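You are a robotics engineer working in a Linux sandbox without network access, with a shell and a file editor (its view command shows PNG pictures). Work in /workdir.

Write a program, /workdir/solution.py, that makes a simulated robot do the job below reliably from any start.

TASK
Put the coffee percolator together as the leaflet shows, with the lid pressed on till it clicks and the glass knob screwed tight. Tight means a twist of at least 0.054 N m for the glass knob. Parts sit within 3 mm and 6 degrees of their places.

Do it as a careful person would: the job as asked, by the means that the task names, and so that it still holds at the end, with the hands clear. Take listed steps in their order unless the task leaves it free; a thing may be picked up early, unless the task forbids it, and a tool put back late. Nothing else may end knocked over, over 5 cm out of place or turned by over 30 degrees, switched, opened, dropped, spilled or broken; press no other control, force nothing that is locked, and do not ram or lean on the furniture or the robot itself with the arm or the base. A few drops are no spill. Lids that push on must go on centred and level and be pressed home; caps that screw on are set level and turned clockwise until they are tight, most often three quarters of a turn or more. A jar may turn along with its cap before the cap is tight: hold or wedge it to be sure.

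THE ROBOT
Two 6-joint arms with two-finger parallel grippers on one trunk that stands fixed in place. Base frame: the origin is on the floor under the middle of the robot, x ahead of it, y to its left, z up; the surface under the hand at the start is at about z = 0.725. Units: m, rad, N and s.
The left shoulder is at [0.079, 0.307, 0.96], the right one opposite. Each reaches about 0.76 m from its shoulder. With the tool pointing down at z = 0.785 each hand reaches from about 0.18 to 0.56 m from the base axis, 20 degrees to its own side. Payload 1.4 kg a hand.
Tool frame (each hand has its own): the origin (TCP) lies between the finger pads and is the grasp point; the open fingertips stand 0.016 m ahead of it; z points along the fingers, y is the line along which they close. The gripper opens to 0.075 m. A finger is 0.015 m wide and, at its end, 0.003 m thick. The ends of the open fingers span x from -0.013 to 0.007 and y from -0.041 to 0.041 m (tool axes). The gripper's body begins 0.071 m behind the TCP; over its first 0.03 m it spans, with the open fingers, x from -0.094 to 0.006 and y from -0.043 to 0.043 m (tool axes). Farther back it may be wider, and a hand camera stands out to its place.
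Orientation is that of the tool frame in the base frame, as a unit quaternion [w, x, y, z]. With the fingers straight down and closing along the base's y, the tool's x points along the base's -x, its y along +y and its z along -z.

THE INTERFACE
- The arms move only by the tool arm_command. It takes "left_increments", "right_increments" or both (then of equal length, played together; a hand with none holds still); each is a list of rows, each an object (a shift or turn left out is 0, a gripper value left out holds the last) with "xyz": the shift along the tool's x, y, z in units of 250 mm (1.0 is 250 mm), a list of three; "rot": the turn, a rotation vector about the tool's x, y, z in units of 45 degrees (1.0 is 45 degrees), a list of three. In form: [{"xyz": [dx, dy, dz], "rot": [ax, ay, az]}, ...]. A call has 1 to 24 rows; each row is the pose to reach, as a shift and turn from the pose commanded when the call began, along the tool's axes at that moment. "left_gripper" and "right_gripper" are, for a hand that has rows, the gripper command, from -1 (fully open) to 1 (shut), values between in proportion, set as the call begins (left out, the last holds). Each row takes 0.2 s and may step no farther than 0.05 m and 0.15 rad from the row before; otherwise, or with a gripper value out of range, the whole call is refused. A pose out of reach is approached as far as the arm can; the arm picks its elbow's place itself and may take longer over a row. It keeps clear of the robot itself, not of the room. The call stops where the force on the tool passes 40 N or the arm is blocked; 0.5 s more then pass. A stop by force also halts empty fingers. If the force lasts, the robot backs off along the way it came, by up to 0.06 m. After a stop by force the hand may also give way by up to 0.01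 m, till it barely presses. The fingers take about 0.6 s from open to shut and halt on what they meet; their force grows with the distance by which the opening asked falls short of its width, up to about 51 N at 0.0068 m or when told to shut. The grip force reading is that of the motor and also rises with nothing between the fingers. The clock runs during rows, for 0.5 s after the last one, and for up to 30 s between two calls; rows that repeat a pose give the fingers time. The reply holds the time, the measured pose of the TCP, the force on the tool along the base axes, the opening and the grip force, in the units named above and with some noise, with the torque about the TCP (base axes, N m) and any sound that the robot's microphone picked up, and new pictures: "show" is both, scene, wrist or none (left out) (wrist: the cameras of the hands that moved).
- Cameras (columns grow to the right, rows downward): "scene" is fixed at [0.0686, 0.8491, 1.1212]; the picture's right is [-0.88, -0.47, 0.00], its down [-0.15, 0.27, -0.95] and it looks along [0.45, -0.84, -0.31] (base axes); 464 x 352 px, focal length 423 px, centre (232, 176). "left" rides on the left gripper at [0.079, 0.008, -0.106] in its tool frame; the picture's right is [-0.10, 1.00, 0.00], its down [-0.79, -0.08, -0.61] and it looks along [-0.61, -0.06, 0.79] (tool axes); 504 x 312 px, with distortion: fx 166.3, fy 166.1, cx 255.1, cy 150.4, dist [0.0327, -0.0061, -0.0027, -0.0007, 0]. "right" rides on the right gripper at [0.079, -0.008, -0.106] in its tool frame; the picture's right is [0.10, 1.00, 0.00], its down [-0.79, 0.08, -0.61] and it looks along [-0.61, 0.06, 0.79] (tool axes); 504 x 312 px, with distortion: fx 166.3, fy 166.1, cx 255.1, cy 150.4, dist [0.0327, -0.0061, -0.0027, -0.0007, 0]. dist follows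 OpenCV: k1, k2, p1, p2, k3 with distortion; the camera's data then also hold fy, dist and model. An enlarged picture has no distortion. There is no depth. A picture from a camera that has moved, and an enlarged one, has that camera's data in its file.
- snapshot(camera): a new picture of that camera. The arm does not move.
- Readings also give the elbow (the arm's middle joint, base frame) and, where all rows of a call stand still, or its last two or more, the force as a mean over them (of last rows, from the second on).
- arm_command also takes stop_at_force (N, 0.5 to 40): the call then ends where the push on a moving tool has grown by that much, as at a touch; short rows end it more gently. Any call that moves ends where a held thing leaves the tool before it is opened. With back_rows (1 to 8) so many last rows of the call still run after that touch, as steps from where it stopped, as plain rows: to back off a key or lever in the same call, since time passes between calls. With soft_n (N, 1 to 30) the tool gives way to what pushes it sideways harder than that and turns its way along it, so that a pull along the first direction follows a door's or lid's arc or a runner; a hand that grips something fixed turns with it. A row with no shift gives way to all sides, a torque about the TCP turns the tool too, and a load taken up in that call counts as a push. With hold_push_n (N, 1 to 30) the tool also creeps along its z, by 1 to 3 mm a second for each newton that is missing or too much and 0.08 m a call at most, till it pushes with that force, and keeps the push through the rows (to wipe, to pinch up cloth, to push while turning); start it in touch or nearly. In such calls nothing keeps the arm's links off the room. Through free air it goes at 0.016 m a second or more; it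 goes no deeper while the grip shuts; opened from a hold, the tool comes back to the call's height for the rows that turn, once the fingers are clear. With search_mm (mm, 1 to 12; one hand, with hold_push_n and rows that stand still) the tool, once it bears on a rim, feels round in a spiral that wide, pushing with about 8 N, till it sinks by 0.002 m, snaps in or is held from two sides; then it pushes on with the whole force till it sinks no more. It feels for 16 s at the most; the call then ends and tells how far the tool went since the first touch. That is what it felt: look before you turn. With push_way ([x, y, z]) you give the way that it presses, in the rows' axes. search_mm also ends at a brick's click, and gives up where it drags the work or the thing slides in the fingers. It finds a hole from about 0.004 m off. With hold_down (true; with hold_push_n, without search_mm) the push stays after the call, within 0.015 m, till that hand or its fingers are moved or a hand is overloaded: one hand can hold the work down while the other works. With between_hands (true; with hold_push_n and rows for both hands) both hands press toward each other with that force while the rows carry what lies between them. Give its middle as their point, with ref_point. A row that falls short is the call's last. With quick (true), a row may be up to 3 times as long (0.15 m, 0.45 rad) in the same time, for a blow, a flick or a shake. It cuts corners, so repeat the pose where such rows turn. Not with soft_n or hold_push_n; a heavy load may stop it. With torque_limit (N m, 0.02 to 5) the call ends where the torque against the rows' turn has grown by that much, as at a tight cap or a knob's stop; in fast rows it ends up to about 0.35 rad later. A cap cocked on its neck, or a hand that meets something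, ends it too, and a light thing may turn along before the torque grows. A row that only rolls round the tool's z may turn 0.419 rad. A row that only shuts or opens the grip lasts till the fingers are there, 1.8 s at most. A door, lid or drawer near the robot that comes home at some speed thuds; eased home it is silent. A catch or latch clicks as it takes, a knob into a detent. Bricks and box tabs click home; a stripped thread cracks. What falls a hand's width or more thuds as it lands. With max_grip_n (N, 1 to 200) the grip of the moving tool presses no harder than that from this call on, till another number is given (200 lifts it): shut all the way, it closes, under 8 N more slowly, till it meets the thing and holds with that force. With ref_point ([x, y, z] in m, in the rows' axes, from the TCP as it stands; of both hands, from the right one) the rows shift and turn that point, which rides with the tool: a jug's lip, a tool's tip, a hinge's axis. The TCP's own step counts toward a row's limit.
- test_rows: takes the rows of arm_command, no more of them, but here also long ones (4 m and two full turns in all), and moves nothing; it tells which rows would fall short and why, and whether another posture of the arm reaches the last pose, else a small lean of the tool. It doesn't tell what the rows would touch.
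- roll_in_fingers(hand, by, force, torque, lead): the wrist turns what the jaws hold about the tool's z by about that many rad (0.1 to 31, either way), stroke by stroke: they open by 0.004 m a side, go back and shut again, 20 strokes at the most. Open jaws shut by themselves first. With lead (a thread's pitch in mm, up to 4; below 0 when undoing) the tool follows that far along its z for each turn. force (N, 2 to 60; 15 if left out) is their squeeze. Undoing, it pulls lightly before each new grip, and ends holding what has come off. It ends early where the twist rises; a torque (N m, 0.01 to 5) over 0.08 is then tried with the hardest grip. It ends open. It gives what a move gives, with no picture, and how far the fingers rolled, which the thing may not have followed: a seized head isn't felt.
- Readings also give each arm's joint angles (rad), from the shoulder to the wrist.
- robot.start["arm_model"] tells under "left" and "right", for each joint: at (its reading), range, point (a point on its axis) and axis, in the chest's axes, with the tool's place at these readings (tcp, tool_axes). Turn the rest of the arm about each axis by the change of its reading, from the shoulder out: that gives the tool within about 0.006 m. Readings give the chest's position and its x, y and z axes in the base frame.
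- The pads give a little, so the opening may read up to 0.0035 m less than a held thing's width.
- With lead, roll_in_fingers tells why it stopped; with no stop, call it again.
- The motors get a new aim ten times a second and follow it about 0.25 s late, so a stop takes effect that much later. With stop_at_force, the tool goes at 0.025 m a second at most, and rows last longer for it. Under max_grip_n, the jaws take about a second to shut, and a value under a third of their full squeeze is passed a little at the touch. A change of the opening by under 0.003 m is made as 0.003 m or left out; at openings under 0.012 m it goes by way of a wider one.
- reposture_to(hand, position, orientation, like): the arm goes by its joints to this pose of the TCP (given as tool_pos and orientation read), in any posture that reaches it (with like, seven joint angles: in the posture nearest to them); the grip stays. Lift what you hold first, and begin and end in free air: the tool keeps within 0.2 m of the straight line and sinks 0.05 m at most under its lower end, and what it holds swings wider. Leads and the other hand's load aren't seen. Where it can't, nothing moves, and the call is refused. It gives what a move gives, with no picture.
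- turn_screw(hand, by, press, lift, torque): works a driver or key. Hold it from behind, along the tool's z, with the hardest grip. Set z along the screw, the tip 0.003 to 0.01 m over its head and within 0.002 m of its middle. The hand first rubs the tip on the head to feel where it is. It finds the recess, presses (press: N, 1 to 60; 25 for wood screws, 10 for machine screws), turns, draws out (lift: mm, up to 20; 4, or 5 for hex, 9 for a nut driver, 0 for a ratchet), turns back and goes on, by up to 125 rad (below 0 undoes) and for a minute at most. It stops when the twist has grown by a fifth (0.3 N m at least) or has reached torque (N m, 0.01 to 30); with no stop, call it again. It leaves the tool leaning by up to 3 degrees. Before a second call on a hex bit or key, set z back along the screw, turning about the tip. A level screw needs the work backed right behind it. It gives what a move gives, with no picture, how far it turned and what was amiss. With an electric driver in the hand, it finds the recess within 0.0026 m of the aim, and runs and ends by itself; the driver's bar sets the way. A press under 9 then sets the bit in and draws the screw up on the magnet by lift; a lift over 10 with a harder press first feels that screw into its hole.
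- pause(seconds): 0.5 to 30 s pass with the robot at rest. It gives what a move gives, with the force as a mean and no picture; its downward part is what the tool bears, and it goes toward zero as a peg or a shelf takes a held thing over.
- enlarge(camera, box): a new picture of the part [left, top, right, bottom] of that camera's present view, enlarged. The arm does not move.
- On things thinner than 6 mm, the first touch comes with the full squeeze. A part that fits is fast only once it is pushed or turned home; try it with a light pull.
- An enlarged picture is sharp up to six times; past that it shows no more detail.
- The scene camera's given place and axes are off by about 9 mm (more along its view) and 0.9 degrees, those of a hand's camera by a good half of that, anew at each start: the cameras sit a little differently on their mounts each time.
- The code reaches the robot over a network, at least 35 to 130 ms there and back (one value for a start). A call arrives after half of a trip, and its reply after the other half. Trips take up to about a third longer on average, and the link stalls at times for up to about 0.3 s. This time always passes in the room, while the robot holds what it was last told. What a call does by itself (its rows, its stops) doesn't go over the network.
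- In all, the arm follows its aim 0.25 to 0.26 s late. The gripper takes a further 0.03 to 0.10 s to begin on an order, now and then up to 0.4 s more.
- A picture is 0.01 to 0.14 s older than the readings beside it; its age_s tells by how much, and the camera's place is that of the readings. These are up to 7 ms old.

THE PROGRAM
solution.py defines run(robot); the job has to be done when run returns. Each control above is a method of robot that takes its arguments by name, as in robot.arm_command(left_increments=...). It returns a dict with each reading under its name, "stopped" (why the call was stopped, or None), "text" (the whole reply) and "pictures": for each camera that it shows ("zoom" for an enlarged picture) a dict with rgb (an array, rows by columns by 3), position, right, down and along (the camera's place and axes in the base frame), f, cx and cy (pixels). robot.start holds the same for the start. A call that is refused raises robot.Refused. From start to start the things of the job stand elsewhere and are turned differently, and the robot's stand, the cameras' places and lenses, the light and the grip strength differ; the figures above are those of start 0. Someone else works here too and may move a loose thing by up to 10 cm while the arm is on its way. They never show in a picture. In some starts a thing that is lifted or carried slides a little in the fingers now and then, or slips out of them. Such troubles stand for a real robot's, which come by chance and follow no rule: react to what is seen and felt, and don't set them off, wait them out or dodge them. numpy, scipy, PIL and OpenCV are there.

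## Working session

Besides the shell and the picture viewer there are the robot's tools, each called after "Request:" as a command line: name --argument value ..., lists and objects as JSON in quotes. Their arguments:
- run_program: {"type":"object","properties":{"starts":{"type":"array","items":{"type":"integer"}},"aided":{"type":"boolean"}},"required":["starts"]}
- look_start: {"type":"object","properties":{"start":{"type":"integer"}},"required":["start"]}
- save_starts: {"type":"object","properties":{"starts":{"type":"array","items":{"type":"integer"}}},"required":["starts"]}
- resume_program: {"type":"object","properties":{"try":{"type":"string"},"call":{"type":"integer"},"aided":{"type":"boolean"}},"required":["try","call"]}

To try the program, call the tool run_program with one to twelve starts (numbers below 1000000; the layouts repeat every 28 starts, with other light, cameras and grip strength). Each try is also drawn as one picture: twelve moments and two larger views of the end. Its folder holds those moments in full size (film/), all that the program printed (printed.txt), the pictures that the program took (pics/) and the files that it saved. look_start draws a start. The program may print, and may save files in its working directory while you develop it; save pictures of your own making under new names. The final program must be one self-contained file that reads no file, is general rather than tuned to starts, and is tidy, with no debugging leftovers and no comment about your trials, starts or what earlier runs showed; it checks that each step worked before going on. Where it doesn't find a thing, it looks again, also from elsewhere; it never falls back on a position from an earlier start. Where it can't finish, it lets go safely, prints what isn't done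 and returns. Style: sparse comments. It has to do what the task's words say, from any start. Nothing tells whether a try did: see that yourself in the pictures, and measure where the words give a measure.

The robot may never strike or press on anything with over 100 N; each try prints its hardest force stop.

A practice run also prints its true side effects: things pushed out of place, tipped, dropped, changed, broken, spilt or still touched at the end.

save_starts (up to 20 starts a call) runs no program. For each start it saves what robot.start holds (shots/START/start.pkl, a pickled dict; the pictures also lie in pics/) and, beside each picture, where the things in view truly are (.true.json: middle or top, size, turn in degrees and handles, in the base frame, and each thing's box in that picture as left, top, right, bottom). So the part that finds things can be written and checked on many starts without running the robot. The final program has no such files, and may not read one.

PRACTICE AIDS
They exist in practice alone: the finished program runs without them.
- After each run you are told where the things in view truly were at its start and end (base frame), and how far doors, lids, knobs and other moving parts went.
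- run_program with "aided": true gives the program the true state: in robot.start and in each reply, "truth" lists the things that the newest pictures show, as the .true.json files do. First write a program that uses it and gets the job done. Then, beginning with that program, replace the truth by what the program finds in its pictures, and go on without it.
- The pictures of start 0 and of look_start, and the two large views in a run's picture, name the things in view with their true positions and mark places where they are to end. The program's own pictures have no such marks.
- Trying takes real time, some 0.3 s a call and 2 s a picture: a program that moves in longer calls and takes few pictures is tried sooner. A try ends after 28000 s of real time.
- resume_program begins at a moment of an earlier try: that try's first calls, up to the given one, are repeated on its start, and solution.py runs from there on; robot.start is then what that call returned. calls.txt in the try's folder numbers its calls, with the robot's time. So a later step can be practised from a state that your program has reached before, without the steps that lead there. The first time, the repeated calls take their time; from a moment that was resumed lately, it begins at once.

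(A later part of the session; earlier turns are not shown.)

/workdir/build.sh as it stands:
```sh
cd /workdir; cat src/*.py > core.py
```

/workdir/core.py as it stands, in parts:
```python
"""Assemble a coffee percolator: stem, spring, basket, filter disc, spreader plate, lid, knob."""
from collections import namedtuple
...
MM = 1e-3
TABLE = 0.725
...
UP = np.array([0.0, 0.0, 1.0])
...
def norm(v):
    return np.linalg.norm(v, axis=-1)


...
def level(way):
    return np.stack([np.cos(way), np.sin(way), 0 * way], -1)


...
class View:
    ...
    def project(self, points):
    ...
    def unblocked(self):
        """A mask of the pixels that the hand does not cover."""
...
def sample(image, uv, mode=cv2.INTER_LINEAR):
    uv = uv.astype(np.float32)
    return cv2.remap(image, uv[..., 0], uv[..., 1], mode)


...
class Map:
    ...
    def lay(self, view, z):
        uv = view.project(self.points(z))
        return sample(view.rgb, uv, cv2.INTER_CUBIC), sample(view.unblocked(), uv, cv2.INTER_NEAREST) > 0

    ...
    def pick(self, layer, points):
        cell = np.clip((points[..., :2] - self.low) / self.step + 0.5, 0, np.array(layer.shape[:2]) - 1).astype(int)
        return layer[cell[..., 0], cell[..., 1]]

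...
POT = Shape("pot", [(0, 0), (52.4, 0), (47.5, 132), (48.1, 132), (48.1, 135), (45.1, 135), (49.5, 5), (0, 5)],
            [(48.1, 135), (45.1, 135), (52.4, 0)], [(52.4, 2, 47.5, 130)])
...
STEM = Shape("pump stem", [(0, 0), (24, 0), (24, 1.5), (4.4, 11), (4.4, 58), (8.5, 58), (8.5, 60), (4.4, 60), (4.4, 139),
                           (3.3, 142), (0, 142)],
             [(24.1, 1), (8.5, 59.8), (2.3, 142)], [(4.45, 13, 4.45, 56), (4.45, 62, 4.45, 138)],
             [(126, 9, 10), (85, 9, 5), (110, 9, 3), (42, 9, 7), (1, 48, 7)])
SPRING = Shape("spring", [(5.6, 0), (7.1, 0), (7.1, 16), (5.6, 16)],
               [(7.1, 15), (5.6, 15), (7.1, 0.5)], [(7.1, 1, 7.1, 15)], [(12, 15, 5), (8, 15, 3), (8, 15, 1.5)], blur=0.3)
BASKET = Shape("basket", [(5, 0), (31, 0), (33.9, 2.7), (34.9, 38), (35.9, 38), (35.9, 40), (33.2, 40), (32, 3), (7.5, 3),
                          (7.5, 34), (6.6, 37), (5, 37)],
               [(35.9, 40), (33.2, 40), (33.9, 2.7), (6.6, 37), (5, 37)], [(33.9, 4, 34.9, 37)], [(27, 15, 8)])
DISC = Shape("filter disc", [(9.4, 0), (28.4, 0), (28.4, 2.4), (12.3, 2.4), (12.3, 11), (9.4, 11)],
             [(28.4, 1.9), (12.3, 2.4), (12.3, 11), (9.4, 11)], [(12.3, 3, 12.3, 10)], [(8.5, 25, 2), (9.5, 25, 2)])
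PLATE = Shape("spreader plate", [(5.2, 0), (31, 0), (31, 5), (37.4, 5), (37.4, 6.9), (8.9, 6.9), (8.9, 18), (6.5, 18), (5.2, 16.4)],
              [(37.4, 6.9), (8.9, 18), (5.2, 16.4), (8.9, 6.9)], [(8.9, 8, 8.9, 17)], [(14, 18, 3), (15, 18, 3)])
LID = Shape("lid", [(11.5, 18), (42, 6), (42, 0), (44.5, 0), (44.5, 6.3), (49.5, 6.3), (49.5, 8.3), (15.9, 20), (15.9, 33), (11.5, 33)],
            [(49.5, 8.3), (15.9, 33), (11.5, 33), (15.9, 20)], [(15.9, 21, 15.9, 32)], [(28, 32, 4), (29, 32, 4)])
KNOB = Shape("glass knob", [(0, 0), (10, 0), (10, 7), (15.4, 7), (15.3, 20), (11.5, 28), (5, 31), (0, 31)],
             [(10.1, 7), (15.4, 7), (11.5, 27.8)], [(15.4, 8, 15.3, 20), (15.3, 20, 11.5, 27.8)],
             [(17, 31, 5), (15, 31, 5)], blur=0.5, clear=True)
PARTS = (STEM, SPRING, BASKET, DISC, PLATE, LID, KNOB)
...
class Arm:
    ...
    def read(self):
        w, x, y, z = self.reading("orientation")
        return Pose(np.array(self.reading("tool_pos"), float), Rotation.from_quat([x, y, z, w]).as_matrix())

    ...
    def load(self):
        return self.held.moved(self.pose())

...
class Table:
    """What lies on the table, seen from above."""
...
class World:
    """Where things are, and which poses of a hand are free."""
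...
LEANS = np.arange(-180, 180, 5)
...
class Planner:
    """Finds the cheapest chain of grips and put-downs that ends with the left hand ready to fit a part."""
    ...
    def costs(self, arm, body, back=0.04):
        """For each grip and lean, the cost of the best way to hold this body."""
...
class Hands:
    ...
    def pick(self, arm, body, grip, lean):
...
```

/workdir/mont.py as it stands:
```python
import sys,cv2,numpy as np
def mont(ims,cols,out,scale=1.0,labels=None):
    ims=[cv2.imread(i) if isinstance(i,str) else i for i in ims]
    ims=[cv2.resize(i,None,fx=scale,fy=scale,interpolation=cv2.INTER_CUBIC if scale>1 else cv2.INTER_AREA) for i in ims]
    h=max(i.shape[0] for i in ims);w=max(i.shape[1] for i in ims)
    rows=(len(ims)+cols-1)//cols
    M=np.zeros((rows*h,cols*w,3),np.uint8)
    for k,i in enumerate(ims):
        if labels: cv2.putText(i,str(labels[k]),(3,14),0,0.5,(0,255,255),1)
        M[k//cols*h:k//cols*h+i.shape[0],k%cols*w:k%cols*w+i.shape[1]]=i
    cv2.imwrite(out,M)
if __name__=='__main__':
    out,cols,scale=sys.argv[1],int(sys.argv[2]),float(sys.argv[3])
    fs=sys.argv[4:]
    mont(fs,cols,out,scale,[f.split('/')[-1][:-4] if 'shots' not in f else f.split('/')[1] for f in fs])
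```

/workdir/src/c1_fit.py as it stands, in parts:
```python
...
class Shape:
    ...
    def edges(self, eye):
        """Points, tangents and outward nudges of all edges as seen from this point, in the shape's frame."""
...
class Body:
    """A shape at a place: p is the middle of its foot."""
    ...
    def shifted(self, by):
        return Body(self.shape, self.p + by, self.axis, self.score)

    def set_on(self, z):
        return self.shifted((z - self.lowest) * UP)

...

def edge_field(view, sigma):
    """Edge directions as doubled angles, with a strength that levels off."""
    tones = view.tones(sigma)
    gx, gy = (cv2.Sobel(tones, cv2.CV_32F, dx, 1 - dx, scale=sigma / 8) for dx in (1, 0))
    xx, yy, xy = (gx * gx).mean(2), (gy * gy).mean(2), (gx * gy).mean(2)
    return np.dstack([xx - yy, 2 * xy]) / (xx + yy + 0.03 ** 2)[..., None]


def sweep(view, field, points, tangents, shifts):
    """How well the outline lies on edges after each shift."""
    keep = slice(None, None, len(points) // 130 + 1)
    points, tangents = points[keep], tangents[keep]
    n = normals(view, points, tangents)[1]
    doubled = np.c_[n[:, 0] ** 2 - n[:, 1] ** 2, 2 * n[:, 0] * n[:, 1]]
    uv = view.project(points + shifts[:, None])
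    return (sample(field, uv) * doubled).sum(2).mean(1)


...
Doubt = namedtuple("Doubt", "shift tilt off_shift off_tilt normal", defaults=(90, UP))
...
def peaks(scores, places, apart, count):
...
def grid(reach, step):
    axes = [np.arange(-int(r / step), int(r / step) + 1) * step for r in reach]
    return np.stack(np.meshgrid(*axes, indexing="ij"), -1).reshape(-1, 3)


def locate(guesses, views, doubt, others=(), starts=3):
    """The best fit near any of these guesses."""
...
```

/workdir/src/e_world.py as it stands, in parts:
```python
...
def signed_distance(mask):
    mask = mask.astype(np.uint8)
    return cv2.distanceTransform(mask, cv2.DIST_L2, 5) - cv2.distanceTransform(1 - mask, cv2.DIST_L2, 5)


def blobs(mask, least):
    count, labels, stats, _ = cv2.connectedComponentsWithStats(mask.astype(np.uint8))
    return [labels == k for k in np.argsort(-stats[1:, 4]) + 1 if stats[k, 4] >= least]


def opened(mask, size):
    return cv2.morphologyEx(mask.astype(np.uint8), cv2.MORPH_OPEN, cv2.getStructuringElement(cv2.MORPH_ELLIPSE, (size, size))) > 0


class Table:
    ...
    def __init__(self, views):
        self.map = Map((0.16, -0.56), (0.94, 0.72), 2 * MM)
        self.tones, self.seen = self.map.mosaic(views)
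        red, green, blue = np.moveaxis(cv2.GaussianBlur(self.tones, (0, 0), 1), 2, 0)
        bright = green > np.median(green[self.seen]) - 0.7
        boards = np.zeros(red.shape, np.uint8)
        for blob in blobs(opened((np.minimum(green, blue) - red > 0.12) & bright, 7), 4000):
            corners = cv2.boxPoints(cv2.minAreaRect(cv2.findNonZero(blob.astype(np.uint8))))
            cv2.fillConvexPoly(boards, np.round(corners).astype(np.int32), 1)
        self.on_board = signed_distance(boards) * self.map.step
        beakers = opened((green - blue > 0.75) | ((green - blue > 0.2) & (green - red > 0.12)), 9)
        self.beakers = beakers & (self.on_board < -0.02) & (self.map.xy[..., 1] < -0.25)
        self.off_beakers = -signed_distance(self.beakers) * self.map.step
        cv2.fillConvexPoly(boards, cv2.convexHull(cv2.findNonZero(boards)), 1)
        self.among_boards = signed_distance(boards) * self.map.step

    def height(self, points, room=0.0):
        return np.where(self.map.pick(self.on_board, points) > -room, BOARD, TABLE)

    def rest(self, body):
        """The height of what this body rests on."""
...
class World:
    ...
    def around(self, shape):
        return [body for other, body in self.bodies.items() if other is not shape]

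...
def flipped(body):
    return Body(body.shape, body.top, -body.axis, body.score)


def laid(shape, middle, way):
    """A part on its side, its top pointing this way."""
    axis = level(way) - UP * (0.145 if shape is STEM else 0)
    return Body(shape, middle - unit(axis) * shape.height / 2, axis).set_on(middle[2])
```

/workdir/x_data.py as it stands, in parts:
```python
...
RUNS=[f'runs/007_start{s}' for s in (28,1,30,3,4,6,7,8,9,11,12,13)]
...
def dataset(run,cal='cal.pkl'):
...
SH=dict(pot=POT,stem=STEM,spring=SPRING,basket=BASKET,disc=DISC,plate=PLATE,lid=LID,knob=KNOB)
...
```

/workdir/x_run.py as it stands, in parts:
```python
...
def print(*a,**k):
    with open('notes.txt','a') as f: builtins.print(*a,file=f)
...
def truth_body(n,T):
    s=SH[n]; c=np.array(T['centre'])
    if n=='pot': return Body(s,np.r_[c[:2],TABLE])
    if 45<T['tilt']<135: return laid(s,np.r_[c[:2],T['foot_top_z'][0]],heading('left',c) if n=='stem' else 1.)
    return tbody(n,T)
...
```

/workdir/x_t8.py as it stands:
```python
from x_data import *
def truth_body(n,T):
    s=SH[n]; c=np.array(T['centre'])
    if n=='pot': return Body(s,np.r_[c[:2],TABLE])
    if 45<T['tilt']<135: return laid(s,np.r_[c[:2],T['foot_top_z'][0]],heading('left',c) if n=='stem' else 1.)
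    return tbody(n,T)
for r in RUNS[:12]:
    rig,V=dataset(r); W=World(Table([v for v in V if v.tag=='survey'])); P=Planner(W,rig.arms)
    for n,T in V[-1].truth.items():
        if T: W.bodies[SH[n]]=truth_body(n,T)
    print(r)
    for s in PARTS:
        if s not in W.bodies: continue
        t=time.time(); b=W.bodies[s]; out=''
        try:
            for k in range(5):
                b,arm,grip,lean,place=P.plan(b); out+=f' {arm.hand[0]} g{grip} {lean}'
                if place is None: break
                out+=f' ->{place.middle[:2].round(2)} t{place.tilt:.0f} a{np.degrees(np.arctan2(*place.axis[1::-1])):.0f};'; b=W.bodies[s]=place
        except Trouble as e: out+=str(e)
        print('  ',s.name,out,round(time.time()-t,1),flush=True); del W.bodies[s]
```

View /workdir/v/a.png

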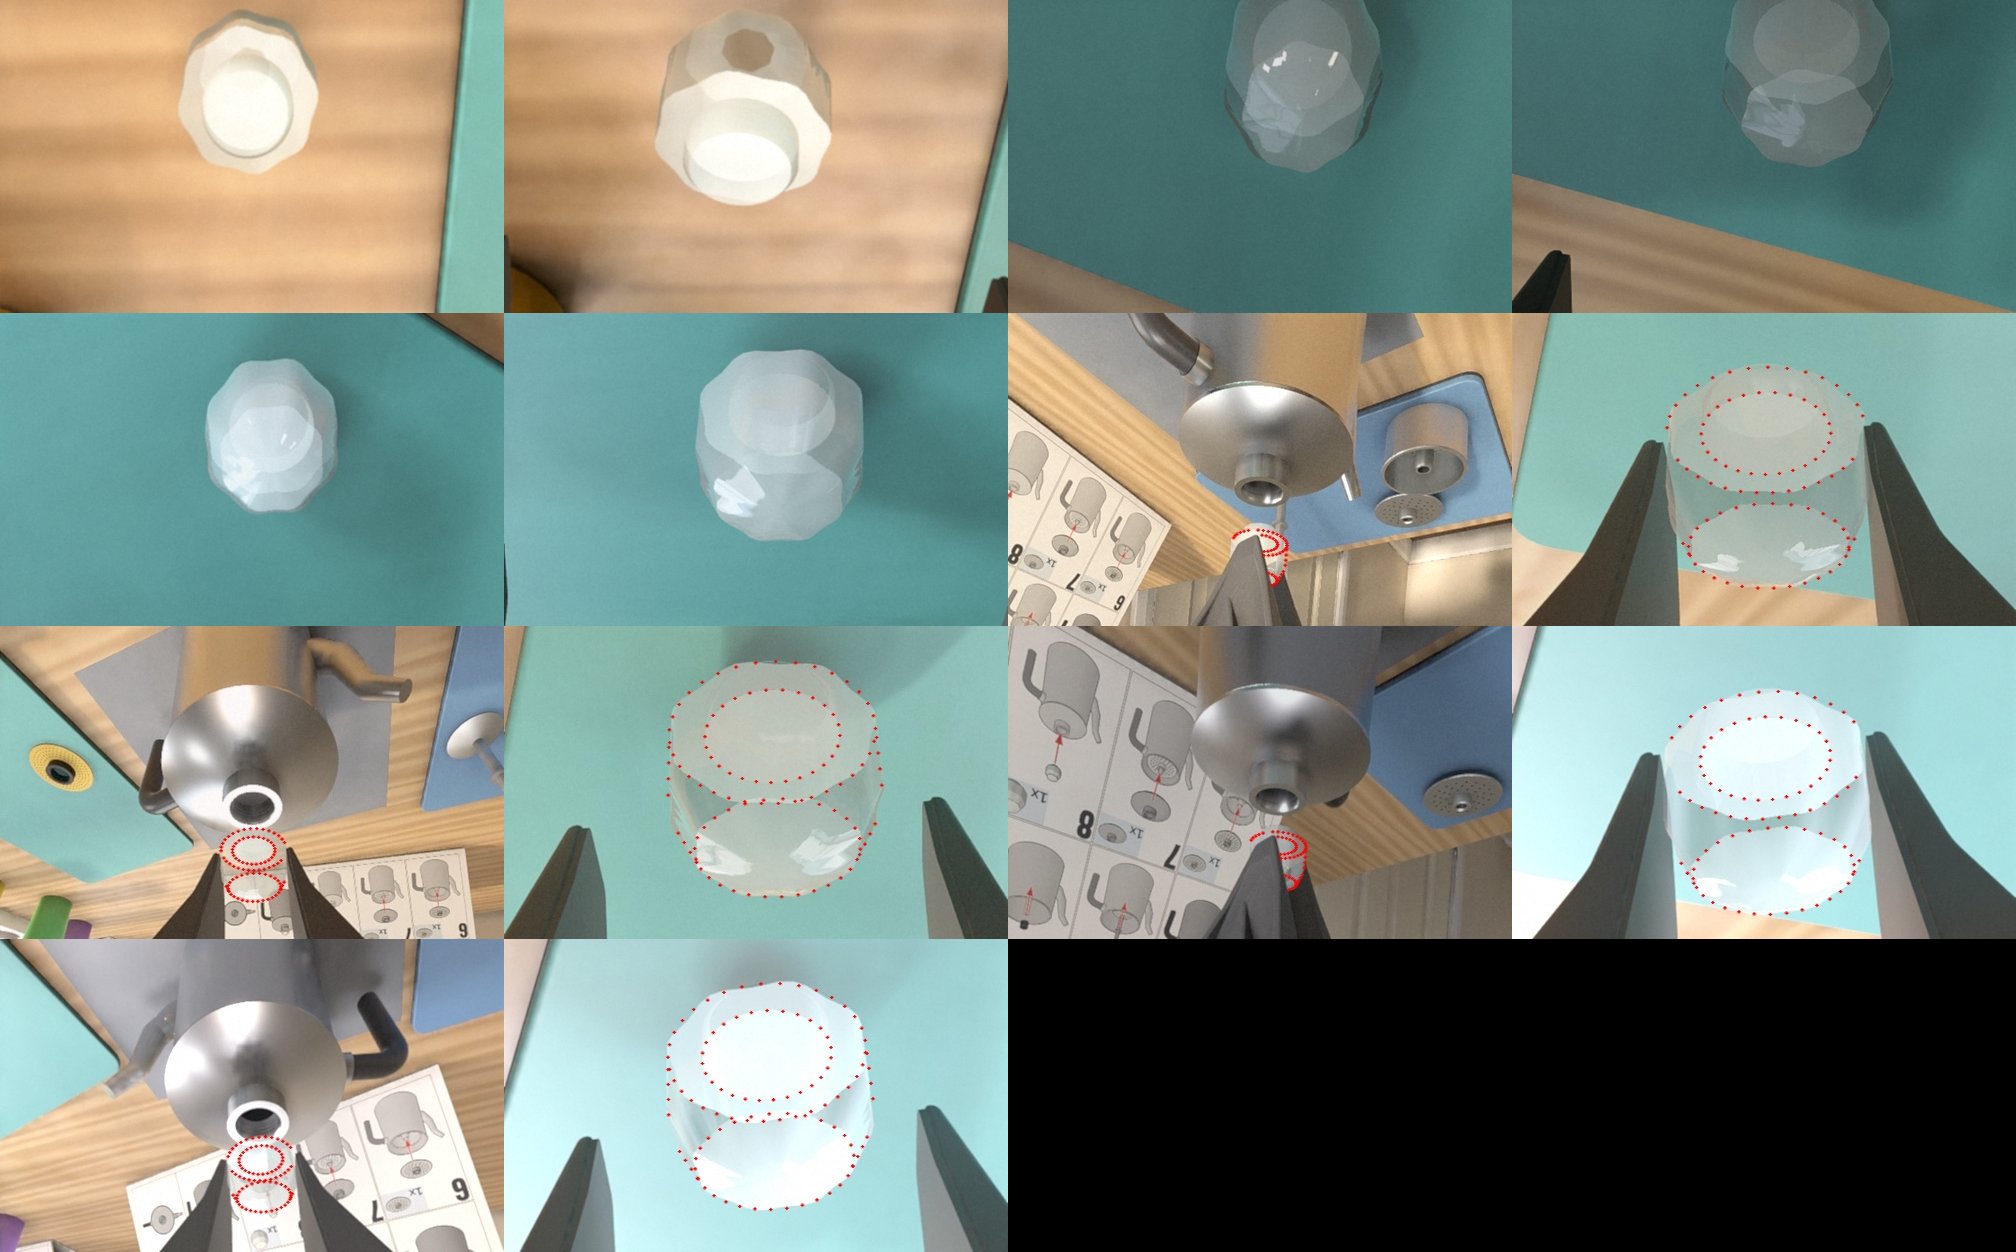

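```bash
cd /workdir; export OMP_NUM_THREADS=1; cat > x_m1.py <<'E'
from x_d1 import *
D=pickle.load(open('det.pkl','rb'))
ims=[]
for run,(T,F,truth) in list(D.items()):
    im=np.clip((np.exp(T.tones)-20),0,255); im=(255*(im/255)**.7).astype(np.uint8)[::-1,::-1,::-1].copy()
    ims.append(im)
mont(ims,3,'v/a.png',.8,[r[9:] for r in D])
E
timeout 200 python3 x_m1.py
```

```text
(no output)
```

View /workdir/v/a.png

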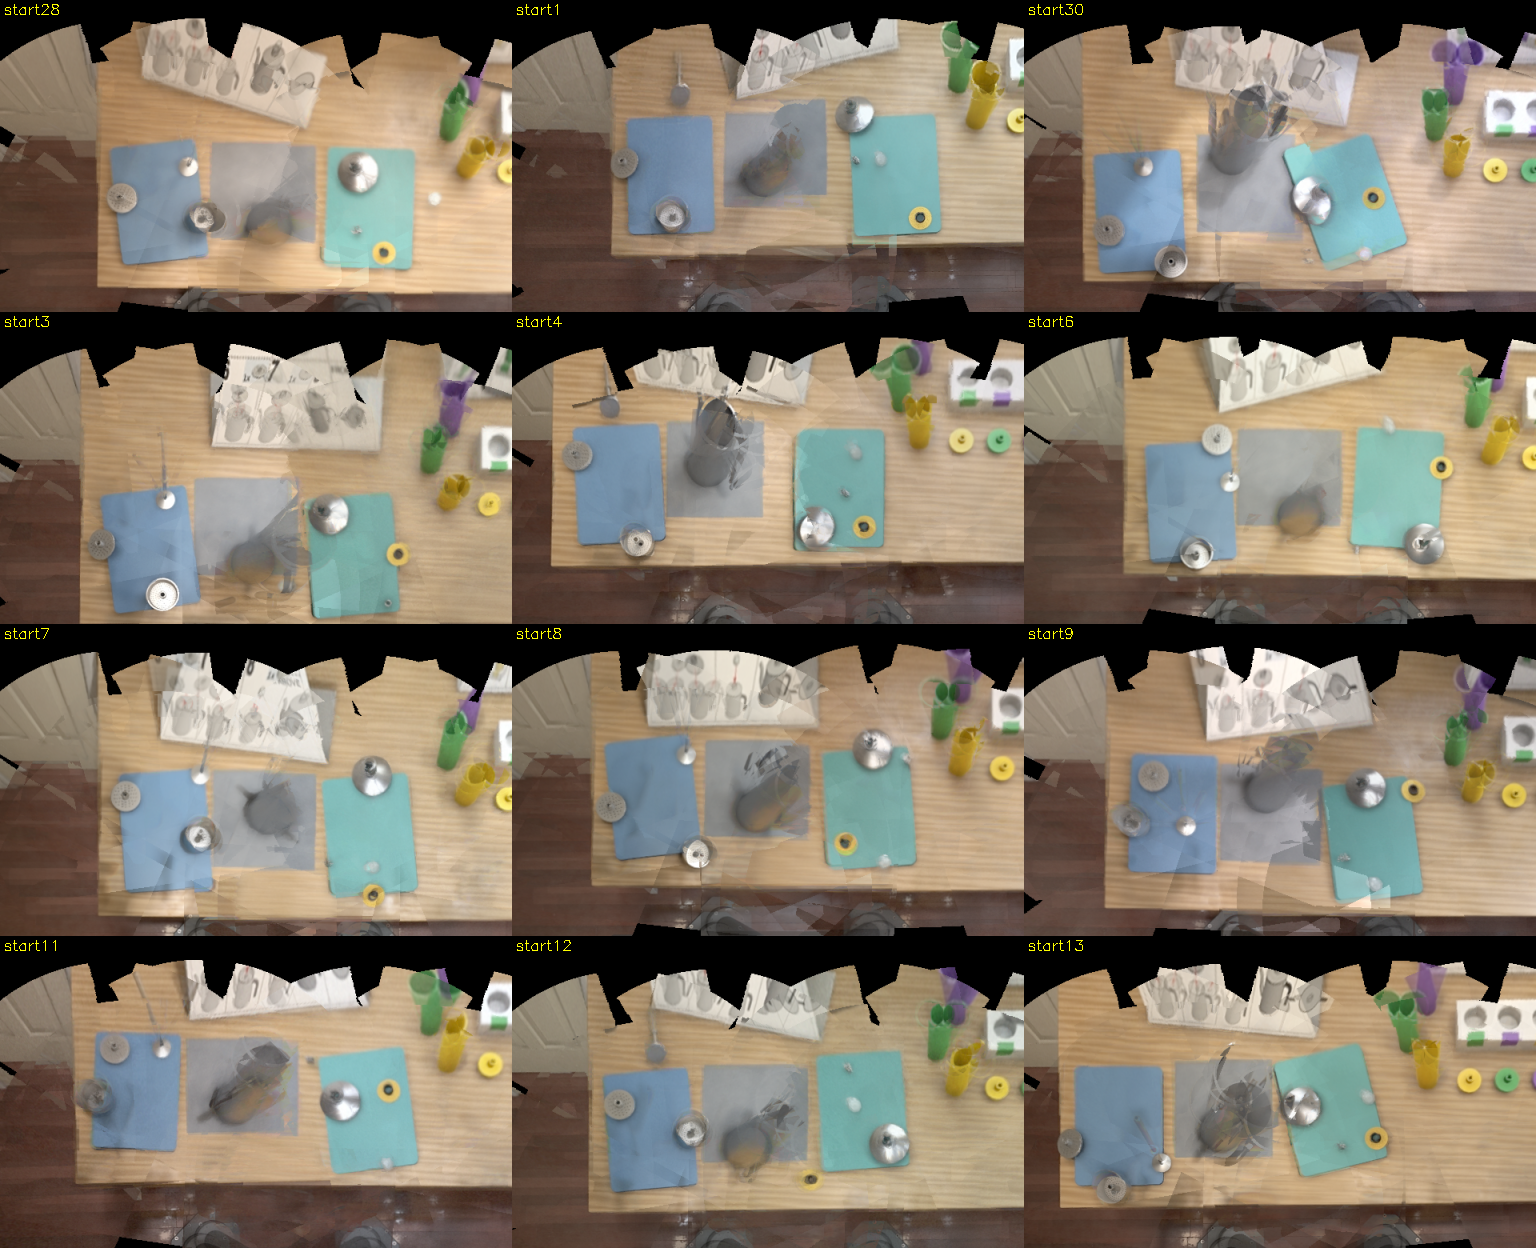

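```bash
cd /workdir; export OMP_NUM_THREADS=1; ./build.sh; timeout 550 python3 x_t8.py 2>&1 | awk '/^runs/{printf "\n%s:",$1; next}{printf " |%s",$0}' | sed 's/  */ /g; s/spreader //g; s/filter //g; s/glass //g; s/pump //g'
```

```text
runs/007_start28: | stem l g0 20 0.3 | spring l g0 25 0.2 | basket l g0 20 0.1 | disc l g0 30 0.1 | plate l g0 20 0.1 | lid r g0 5 ->[ 0.34 -0.16] t0 a0; l g0 20 0.6 | knob r g0 -135 ->[ 0.3 -0.13] t90 a-60; r g0 50 ->[0.32 0.18] t0 a0; l g0 20 3.0
runs/007_start1: | stem no grip on the stem 2.2 | spring r g0 10 ->[0.37 0.02] t0 a0; l g0 20 1.1 | basket l g0 25 0.1 | disc r g0 25 ->[ 0.46 -0.08] t0 a0; l g0 20 0.6 | plate l g0 20 0.1 | lid r g0 35 ->[ 0.42 -0.06] t0 a0; l g0 20 0.6 | knob r g0 5 ->[ 0.45 -0.06] t0 a0; l g0 25 0.6
runs/007_start30: | stem l g0 25 0.3 | spring l g0 20 0.2 | basket l g0 20 0.1 | disc l g0 30 0.1 | plate l g0 20 0.1 | lid l g0 20 0.1 | knob l g0 20 0.1
runs/007_start3: | stem l g0 20 0.3 | spring l g0 25 0.2 | basket l g0 20 0.1 | disc r g0 10 ->[ 0.29 -0.13] t0 a0; l g0 20 0.7 | plate l g0 20 0.1 | lid l g0 20 0.1 | knob r g0 -135 ->[ 0.21 -0.1 ] t90 a-60; r g0 50 ->[ 0.34 -0.08] t0 a0; l g0 20 3.1
runs/007_start4: | stem no grip on the stem 4.8 | spring l g0 30 0.2 | basket l g0 25 0.1 | disc l g0 25 0.1 | plate l g0 25 0.1 | lid l g0 25 0.1 | knob r g0 20 ->[ 0.38 -0.02] t0 a0; l g0 25 0.6
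runs/007_start6: | stem l g0 20 0.3 | spring r g2 -70 ->[0.35 0.16] t90 a-120; l g2 55 ->[ 0.4 -0.13] t0 a0; l g0 20 4.9 | basket l g0 20 0.1 | disc r g0 35 ->[0.37 0.24] t0 a0; l g0 20 0.6 | plate l g0 20 0.1 | lid l g0 45 ->[0.45 0.26] t0 a0; l g0 20 0.6 | knob r g0 30 ->[0.35 0.16] t0 a0; l g0 20 0.6
runs/007_start7: | stem l g0 20 0.3 | spring l g0 20 0.2 | basket l g0 20 0.1 | disc l g0 25 0.1 | plate l g0 20 0.1 | lid r g0 15 ->[ 0.32 -0.03] t0 a0; l g0 20 0.7 | knob l g0 30 0.1
runs/007_start8: | stem l g0 25 0.3 | spring r g0 30 ->[0.35 0. ] t0 a0; l g0 20 1.1 | basket l g0 20 0.1 | disc l g0 20 0.1 | plate l g0 20 0.1 | lid r g0 25 ->[ 0.45 -0.13] t0 a0; l g0 25 0.6 | knob l g0 25 0.1
runs/007_start9: | stem l g0 25 0.3 | spring l g0 20 0.2 | basket l g0 20 0.1 | disc r g0 5 ->[0.38 0. ] t0 a0; l g0 20 0.7 | plate l g0 20 0.1 | lid r g0 15 ->[0.34 0.14] t0 a0; l g0 20 0.7 | knob l g0 20 0.1
runs/007_start11: | stem l g0 35 0.3 | spring no grip on the spring 3.8 | basket l g0 20 0.1 | disc r g0 10 ->[ 0.4 -0.02] t0 a0; l g0 20 0.7 | plate l g0 30 0.1 | lid r g0 15 ->[ 0.42 -0.03] t0 a0; l g0 20 0.6 | knob l g0 35 0.1
runs/007_start12: | stem no grip on the stem 2.1 | spring r g0 30 ->[ 0.45 -0.08] t0 a0; l g0 20 1.1 | basket l g0 20 0.1 | disc l g0 20 0.1 | plate l g0 20 0.1 | lid l g0 45 ->[0.45 0.34] t0 a0; l g0 20 0.7 | knob l g0 45 ->[ 0.45 -0.08] t0 a0; l g0 20 0.7
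runs/007_start13: | stem l g0 20 0.3 | spring l g0 30 0.2 | basket l g0 20 0.1 | disc l g0 30 0.1 | plate l g0 20 0.1 | lid l g0 20 0.1 | knob r g0 10 ->[0.37 0. ] t0 a0; l g0 20 0.7
```

```bash
cd /workdir; export OMP_NUM_THREADS=1; cat > x_t12.py <<'E'
from x_run import *
import builtins; print=builtins.print
def rng(c): 
    k=np.nonzero(np.isfinite(c))[0]; return [(LEANS[i],round(c[i],1)) for i in k]
for r,s in (('runs/007_start1',STEM),('runs/007_start4',STEM),('runs/007_start12',STEM),('runs/007_start11',SPRING),('runs/007_start6',SPRING)):
    rig,V=dataset(r); W=World(Table([v for v in V if v.tag=='survey'])); P=Planner(W,rig.arms)
    for n,T in V[-1].truth.items():
        if T: W.bodies[SH[n]]=truth_body(n,T)
    b=W.bodies[s]; print(r,b.p,b.axis,V[-1].truth['stem' if s is STEM else 'spring'], W.table.map.pick(W.table.on_board,b.middle))
    for h,a in rig.arms.items():
        for g,c in enumerate(P.costs(a,b)):
            if np.isfinite(c).any(): print(h,g,*['%d:%.1f'%x for x in rng(c)])
E
timeout 200 python3 x_t12.py
```

```text
runs/007_start1 [0.7107 0.3054 0.7253] [ 0.9896  0.0082 -0.1435] {'name': 'pump stem', 'centre': [0.781, 0.306, 0.739], 'size': [0.048, 0.048, 0.142], 'yaw': -122.0, 'tilt': 98, 'foot_top_z': [0.701, 0.777]} -0.13800001
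runs/007_start4 [0.7069 0.4647 0.7253] [ 0.9591  0.2441 -0.1435] {'name': 'pump stem', 'centre': [0.775, 0.482, 0.739], 'size': [0.048, 0.048, 0.142], 'yaw': -48.0, 'tilt': 98, 'foot_top_z': [0.701, 0.777]} -0.124000005
runs/007_start12 [0.655  0.3528 0.7253] [ 0.9858  0.0875 -0.1435] {'name': 'pump stem', 'centre': [0.725, 0.359, 0.739], 'size': [0.048, 0.048, 0.142], 'yaw': 99.0, 'tilt': 98, 'foot_top_z': [0.701, 0.777]} -0.12200001
runs/007_start11 [ 0.6327 -0.0557  0.7291] [0.5403 0.8415 0.    ] {'name': 'basket spring', 'centre': [0.637, -0.049, 0.732], 'size': [0.016, 0.016, 0.016], 'yaw': -179.0, 'tilt': 90, 'foot_top_z': [0.722, 0.743]} -0.028
runs/007_start6 [ 0.3297 -0.1187  0.7291] [0.5403 0.8415 0.    ] {'name': 'basket spring', 'centre': [0.334, -0.112, 0.732], 'size': [0.016, 0.016, 0.016], 'yaw': 91.0, 'tilt': 90, 'foot_top_z': [0.722, 0.743]} -0.023181401
right 2 110:1.1 115:1.1
```

```bash
cd /workdir; export OMP_NUM_THREADS=1; cat > src/f_find.py <<'E'


# ---------------------------------------------------------------- finding the parts

def plane_edges(grid, views, z):
    """The views' edge directions, laid onto a level plane."""
    total, count = 0, 10
    for view in views:
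        rgb, seen = grid.lay(view, z)
        distance = norm(grid.points(z) - view.p)
        weight = seen * (distance < 0.55) / distance ** 2
        total = total + directions(cv2.GaussianBlur(np.log(rgb.astype(np.float32) + 20), (0, 0), 1), 1) * weight[..., None]
        count = count + weight
    return (total / count[..., None]).astype(np.float32)


def rings(field, radius):
    """How well a circle of this radius (in cells) lies on edges."""
    y, x = np.mgrid[-32:33, -32:33]
    d = np.hypot(x, y) + 1e-6
    band = np.exp(-((d - radius) / 1.2) ** 2)
    band /= band.sum() * d * d
    return cv2.filter2D(field[..., 0], -1, band * (x * x - y * y)) + cv2.filter2D(field[..., 1], -1, band * 2 * x * y)


def pale_spots(grid, views, sizes):
    """For each size (core and surround, in cells): how far a spot is greyer, lighter or darker than all round it."""
    totals, count = [0] * len(sizes), 30
    for view in views:
        rgb, seen = grid.lay(view, TABLE + 0.017)
        distance = norm(grid.points(TABLE) - view.p)
        weight = cv2.erode(seen.astype(np.uint8), np.ones((9, 9), np.uint8)) * (distance < 0.55) / distance ** 4
        tones = np.log(cv2.medianBlur(rgb, 5).astype(np.float32) + 20)
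        for k, (core, surround) in enumerate(sizes):
            circle = cv2.circle(np.zeros((2 * surround + 1,) * 2, np.uint8), (surround, surround), surround, 1)
            for layer, share in ((tones.min(2) - tones.max(2), 1), (tones.mean(2), 0.3), (-tones.mean(2), 0.3)):
                excess = cv2.GaussianBlur(layer, (0, 0), core) - cv2.dilate(cv2.blur(layer, (3, 3)), circle)
                totals[k] = totals[k] + share * weight * np.clip(excess, 0, 0.3)
        count = count + weight
    return [cv2.GaussianBlur(total / count, (0, 0), 1.5) for total in totals]


def likelihoods(grid, views):
    """A map for each part, in the order in which they are best told from the rest."""
    high, middle, low = (plane_edges(grid, views, TABLE + z) for z in (0.135, 0.045, 0.013))
    stem, knob, spring = pale_spots(grid, views, [(4, 20), (3, 16), (1.5, 10)])
    cells = MM / grid.step
    return {POT: rings(high, 46.6 * cells), BASKET: rings(middle, 35 * cells), LID: rings(low, 49.5 * cells),
            DISC: rings(low, 28.4 * cells) + rings(low, 12 * cells), PLATE: rings(low, 37.4 * cells),
            STEM: rings(low, 24 * cells) + 2 * stem, KNOB: knob, SPRING: spring}


def resting(shape, spot):
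    """The ways in which a part may rest at this spot, the usual one first."""
    upright = Body(shape, spot)
    if shape is STEM:
        lying = [laid(shape, spot, way) for way in np.radians(np.arange(0, 360, 6))]
        return [upright] + [body.shifted((spot - body.p) * [1, 1, 0]) for body in lying]
    if shape is SPRING:
        return [upright] + [laid(shape, spot, way) for way in np.radians(np.arange(0, 180, 20))]
    if shape is KNOB:
        return [upright, flipped(upright)] + [laid(shape, spot, way) for way in np.radians(np.arange(0, 360, 30))]
    return [upright] + [Body(shape, spot + 2 * MM * UP, UP + 0.2 * level(way)) for way in np.arange(6) * np.pi / 3]


def best_views(views, point, count):
    def worth(view):
        uv = view.project(point + 0.03 * level(np.arange(4) * np.pi / 2))
        return (sample(view.unblocked(), uv[None], cv2.INTER_NEAREST) > 0).all() / norm(view.p - point)
    return sorted(views, key=worth)[-count:]


def find_leads(world, views, shapes):
    """For each of these shapes, the bodies that may be it, likeliest first; the first goes into the world."""
    table, leads = world.table, {}
    points = table.map.points(TABLE).reshape(-1, 3)
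    points[:, 2] = table.height(points)
    allowed = (table.top & (table.among_boards > -0.16) & (table.off_beakers > 0.02)).ravel()
    for shape in shapes:
        world.bodies.pop(shape, None)
    for shape, layer in likelihoods(table.map, views).items():
        if shape not in shapes:
            continue
        scores = np.where(allowed, layer.ravel(), -1)
        for body in world.around(shape):
            for point in np.linspace(body.p, body.top, 6):
                scores[norm((points - point)[:, :2]) < body.shape.radius + 8 * MM] = -1
        bodies = [Body(shape, points[k]) for k in peaks(scores, points, 0.025, 4)]
        if shape is POT:
            bodies = [locate([body.set_on(TABLE)], best_views(views, body.top, 4), Doubt(8 * MM, 0.1, 0.1 * MM)) for body in bodies[:1]]
        if shape is STEM:
            bodies = [locate(resting(shape, body.p), best_views(views, body.p, 2), Doubt(0.012, 3, 2 * MM), world.around(shape), 2)
                      for body in bodies]
            bodies.sort(key=lambda body: -body.score)
        leads[shape], world.bodies[shape] = bodies, bodies[0]
    return leads
E
python3 - <<'E'
import re
p='/workdir/src/c1_fit.py'; s=open(p).read()
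s=s.replace('''def edge_field(view, sigma):
    """Edge directions as doubled angles, with a strength that levels off."""
    tones = view.tones(sigma)
''','''def directions(tones, sigma):
    """Edge directions as doubled angles, with a strength that levels off."""
''')
s=s.replace('''def sweep(view''','''def edge_field(view, sigma):
    return directions(view.tones(sigma), sigma)


def sweep(view''')
open(p,'w').write(s)
p='/workdir/src/e_world.py'; s=open(p).read()
s=s.replace('''        self.among_boards = signed_distance(boards) * self.map.step
''','''        self.among_boards = signed_distance(boards) * self.map.step
        looks = np.dstack([red - green, green - blue, 0.3 * green])
        wood = norm(looks - np.median(looks[self.seen & (np.abs(self.among_boards + 0.03) < 0.02)], 0)) < 0.13
        top = blobs(opened(wood & self.seen, 5) | (self.among_boards > -6 * MM), 0)[0].astype(np.uint8)
        self.top = (cv2.fillConvexPoly(top, cv2.convexHull(cv2.findNonZero(top)), 1) > 0) & self.seen
''')
open(p,'w').write(s)
E
./build.sh; cat > x_t13.py <<'E'
from x_data import *
import sys
ims=[]
for run in RUNS[int(sys.argv[1])::2]:
    t0=time.time(); rig,V=dataset(run); S=[v for v in V if v.tag=='survey']; W=World(Table(S)); T=W.table
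    leads=find_leads(W,S,(POT,*PARTS)); out=run[9:].ljust(8)
    for n,s in SH.items():
        ts=[v.truth[n] for v in V if v.truth[n]]; k=len([v for v in S if v.truth[n]])
        if not ts: continue
        d=[min(norm(b.middle[:2]-t['centre'][:2]) for t in (ts[0],ts[max(k-1,0)])) for b in leads[s]]
        j=int(np.argmin(d)); out+=f' {n} #{j} {d[j]*1000:.0f}'
        if s in(STEM,POT): out+='('+' '.join('%.2f/%d'%(b.score,b.tilt) for b in leads[s])+')'
    print(out,round(time.time()-t0),flush=True)
    im=np.clip((np.exp(T.tones)-20),0,255); im=(255*(im/255)**.7*(.4+.6*T.top[...,None])).astype(np.uint8)
    for s,bs in leads.items():
        for k,b in enumerate(bs[:1 if s not in(SPRING,KNOB) else 4]):
            uv=lambda p:tuple(((p[:2]-T.map.low)/T.map.step).astype(int)[::-1].tolist())
            cv2.circle(im,uv(b.p),int(s.radius/.002)+2,(255,0,0) if k==0 else (0,0,255),1); cv2.line(im,uv(b.p),uv(b.top),(255,0,0))
    cv2.imwrite(f'v/m_{run[14:].zfill(2)}.png',im[::-1,::-1,::-1])
E
(timeout 500 python3 x_t13.py 0 & timeout 500 python3 x_t13.py 1; wait); python3 mont.py v/a.png 3 .8 v/m_*.png
```

```text
start1   pot #0 23(0.59/0) stem #0 21(0.55/96 0.47/99 0.44/94 0.35/102) spring #0 10 basket #0 19 disc #0 12 plate #0 22 lid #0 1 knob #0 15 20
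start28  pot #0 14(0.43/0) stem #0 3(0.82/1 0.42/97 0.30/98 0.24/1) spring #0 14 basket #0 6 disc #0 14 plate #0 1 lid #0 12 knob #0 12 21
start3   pot #0 12(0.53/0) stem #0 12(0.86/0 0.48/96 0.46/101 0.40/99) spring #0 14 basket #0 14 disc #0 16 plate #0 18 lid #0 17 knob #0 21 20
start30  pot #0 15(0.62/0) stem #0 17(0.74/0 0.44/99 0.36/99 0.35/98) spring #0 15 basket #0 15 disc #0 11 plate #0 15 lid #0 10 knob #0 8 20
start6   pot #0 11(0.37/0) stem #0 13(0.78/1 0.49/99 0.47/99 0.31/97) spring #0 12 basket #0 13 disc #0 4 plate #0 13 lid #0 9 knob #0 9 20
start4   pot #0 14(0.45/0) stem #0 22(0.61/100 0.51/99 0.31/97 0.27/98) spring #0 7 basket #0 19 disc #0 4 plate #0 16 lid #0 5 knob #0 4 21
start8   pot #0 14(0.59/0) stem #0 18(0.78/0 0.52/97 0.47/97 0.30/98) spring #0 5 basket #0 13 disc #0 5 plate #0 15 lid #0 4 knob #0 4 20
start7   pot #0 11(0.45/0) stem #0 10(0.76/1 0.43/102 0.38/96 0.26/98) spring #0 22 basket #0 13 disc #0 23 plate #0 11 lid #0 24 knob #0 20 21
start11  pot #0 18(0.52/0) stem #0 15(0.74/1 0.40/98 0.39/93 0.39/97) spring #0 16 basket #0 8 disc #0 9 plate #0 15 lid #0 6 knob #0 5 20
start9   pot #0 7(0.52/0) stem #0 10(0.72/0 0.53/94 0.36/96 0.31/97) spring #0 9 basket #0 9 disc #0 16 plate #0 10 lid #0 12 knob #0 7 21
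start13  pot #0 8(0.58/0) stem #0 9(0.82/0 0.57/100 0.47/99 0.33/104) spring #0 134 basket #0 13 disc #0 6 plate #0 11 lid #0 9 knob #1 9 21
start12  pot #0 16(0.52/0) stem #0 24(0.68/100 0.45/96 0.44/98 0.24/98) spring #0 23 basket #0 20 disc #0 17 plate #0 21 lid #0 16 knob #0 11 20
```

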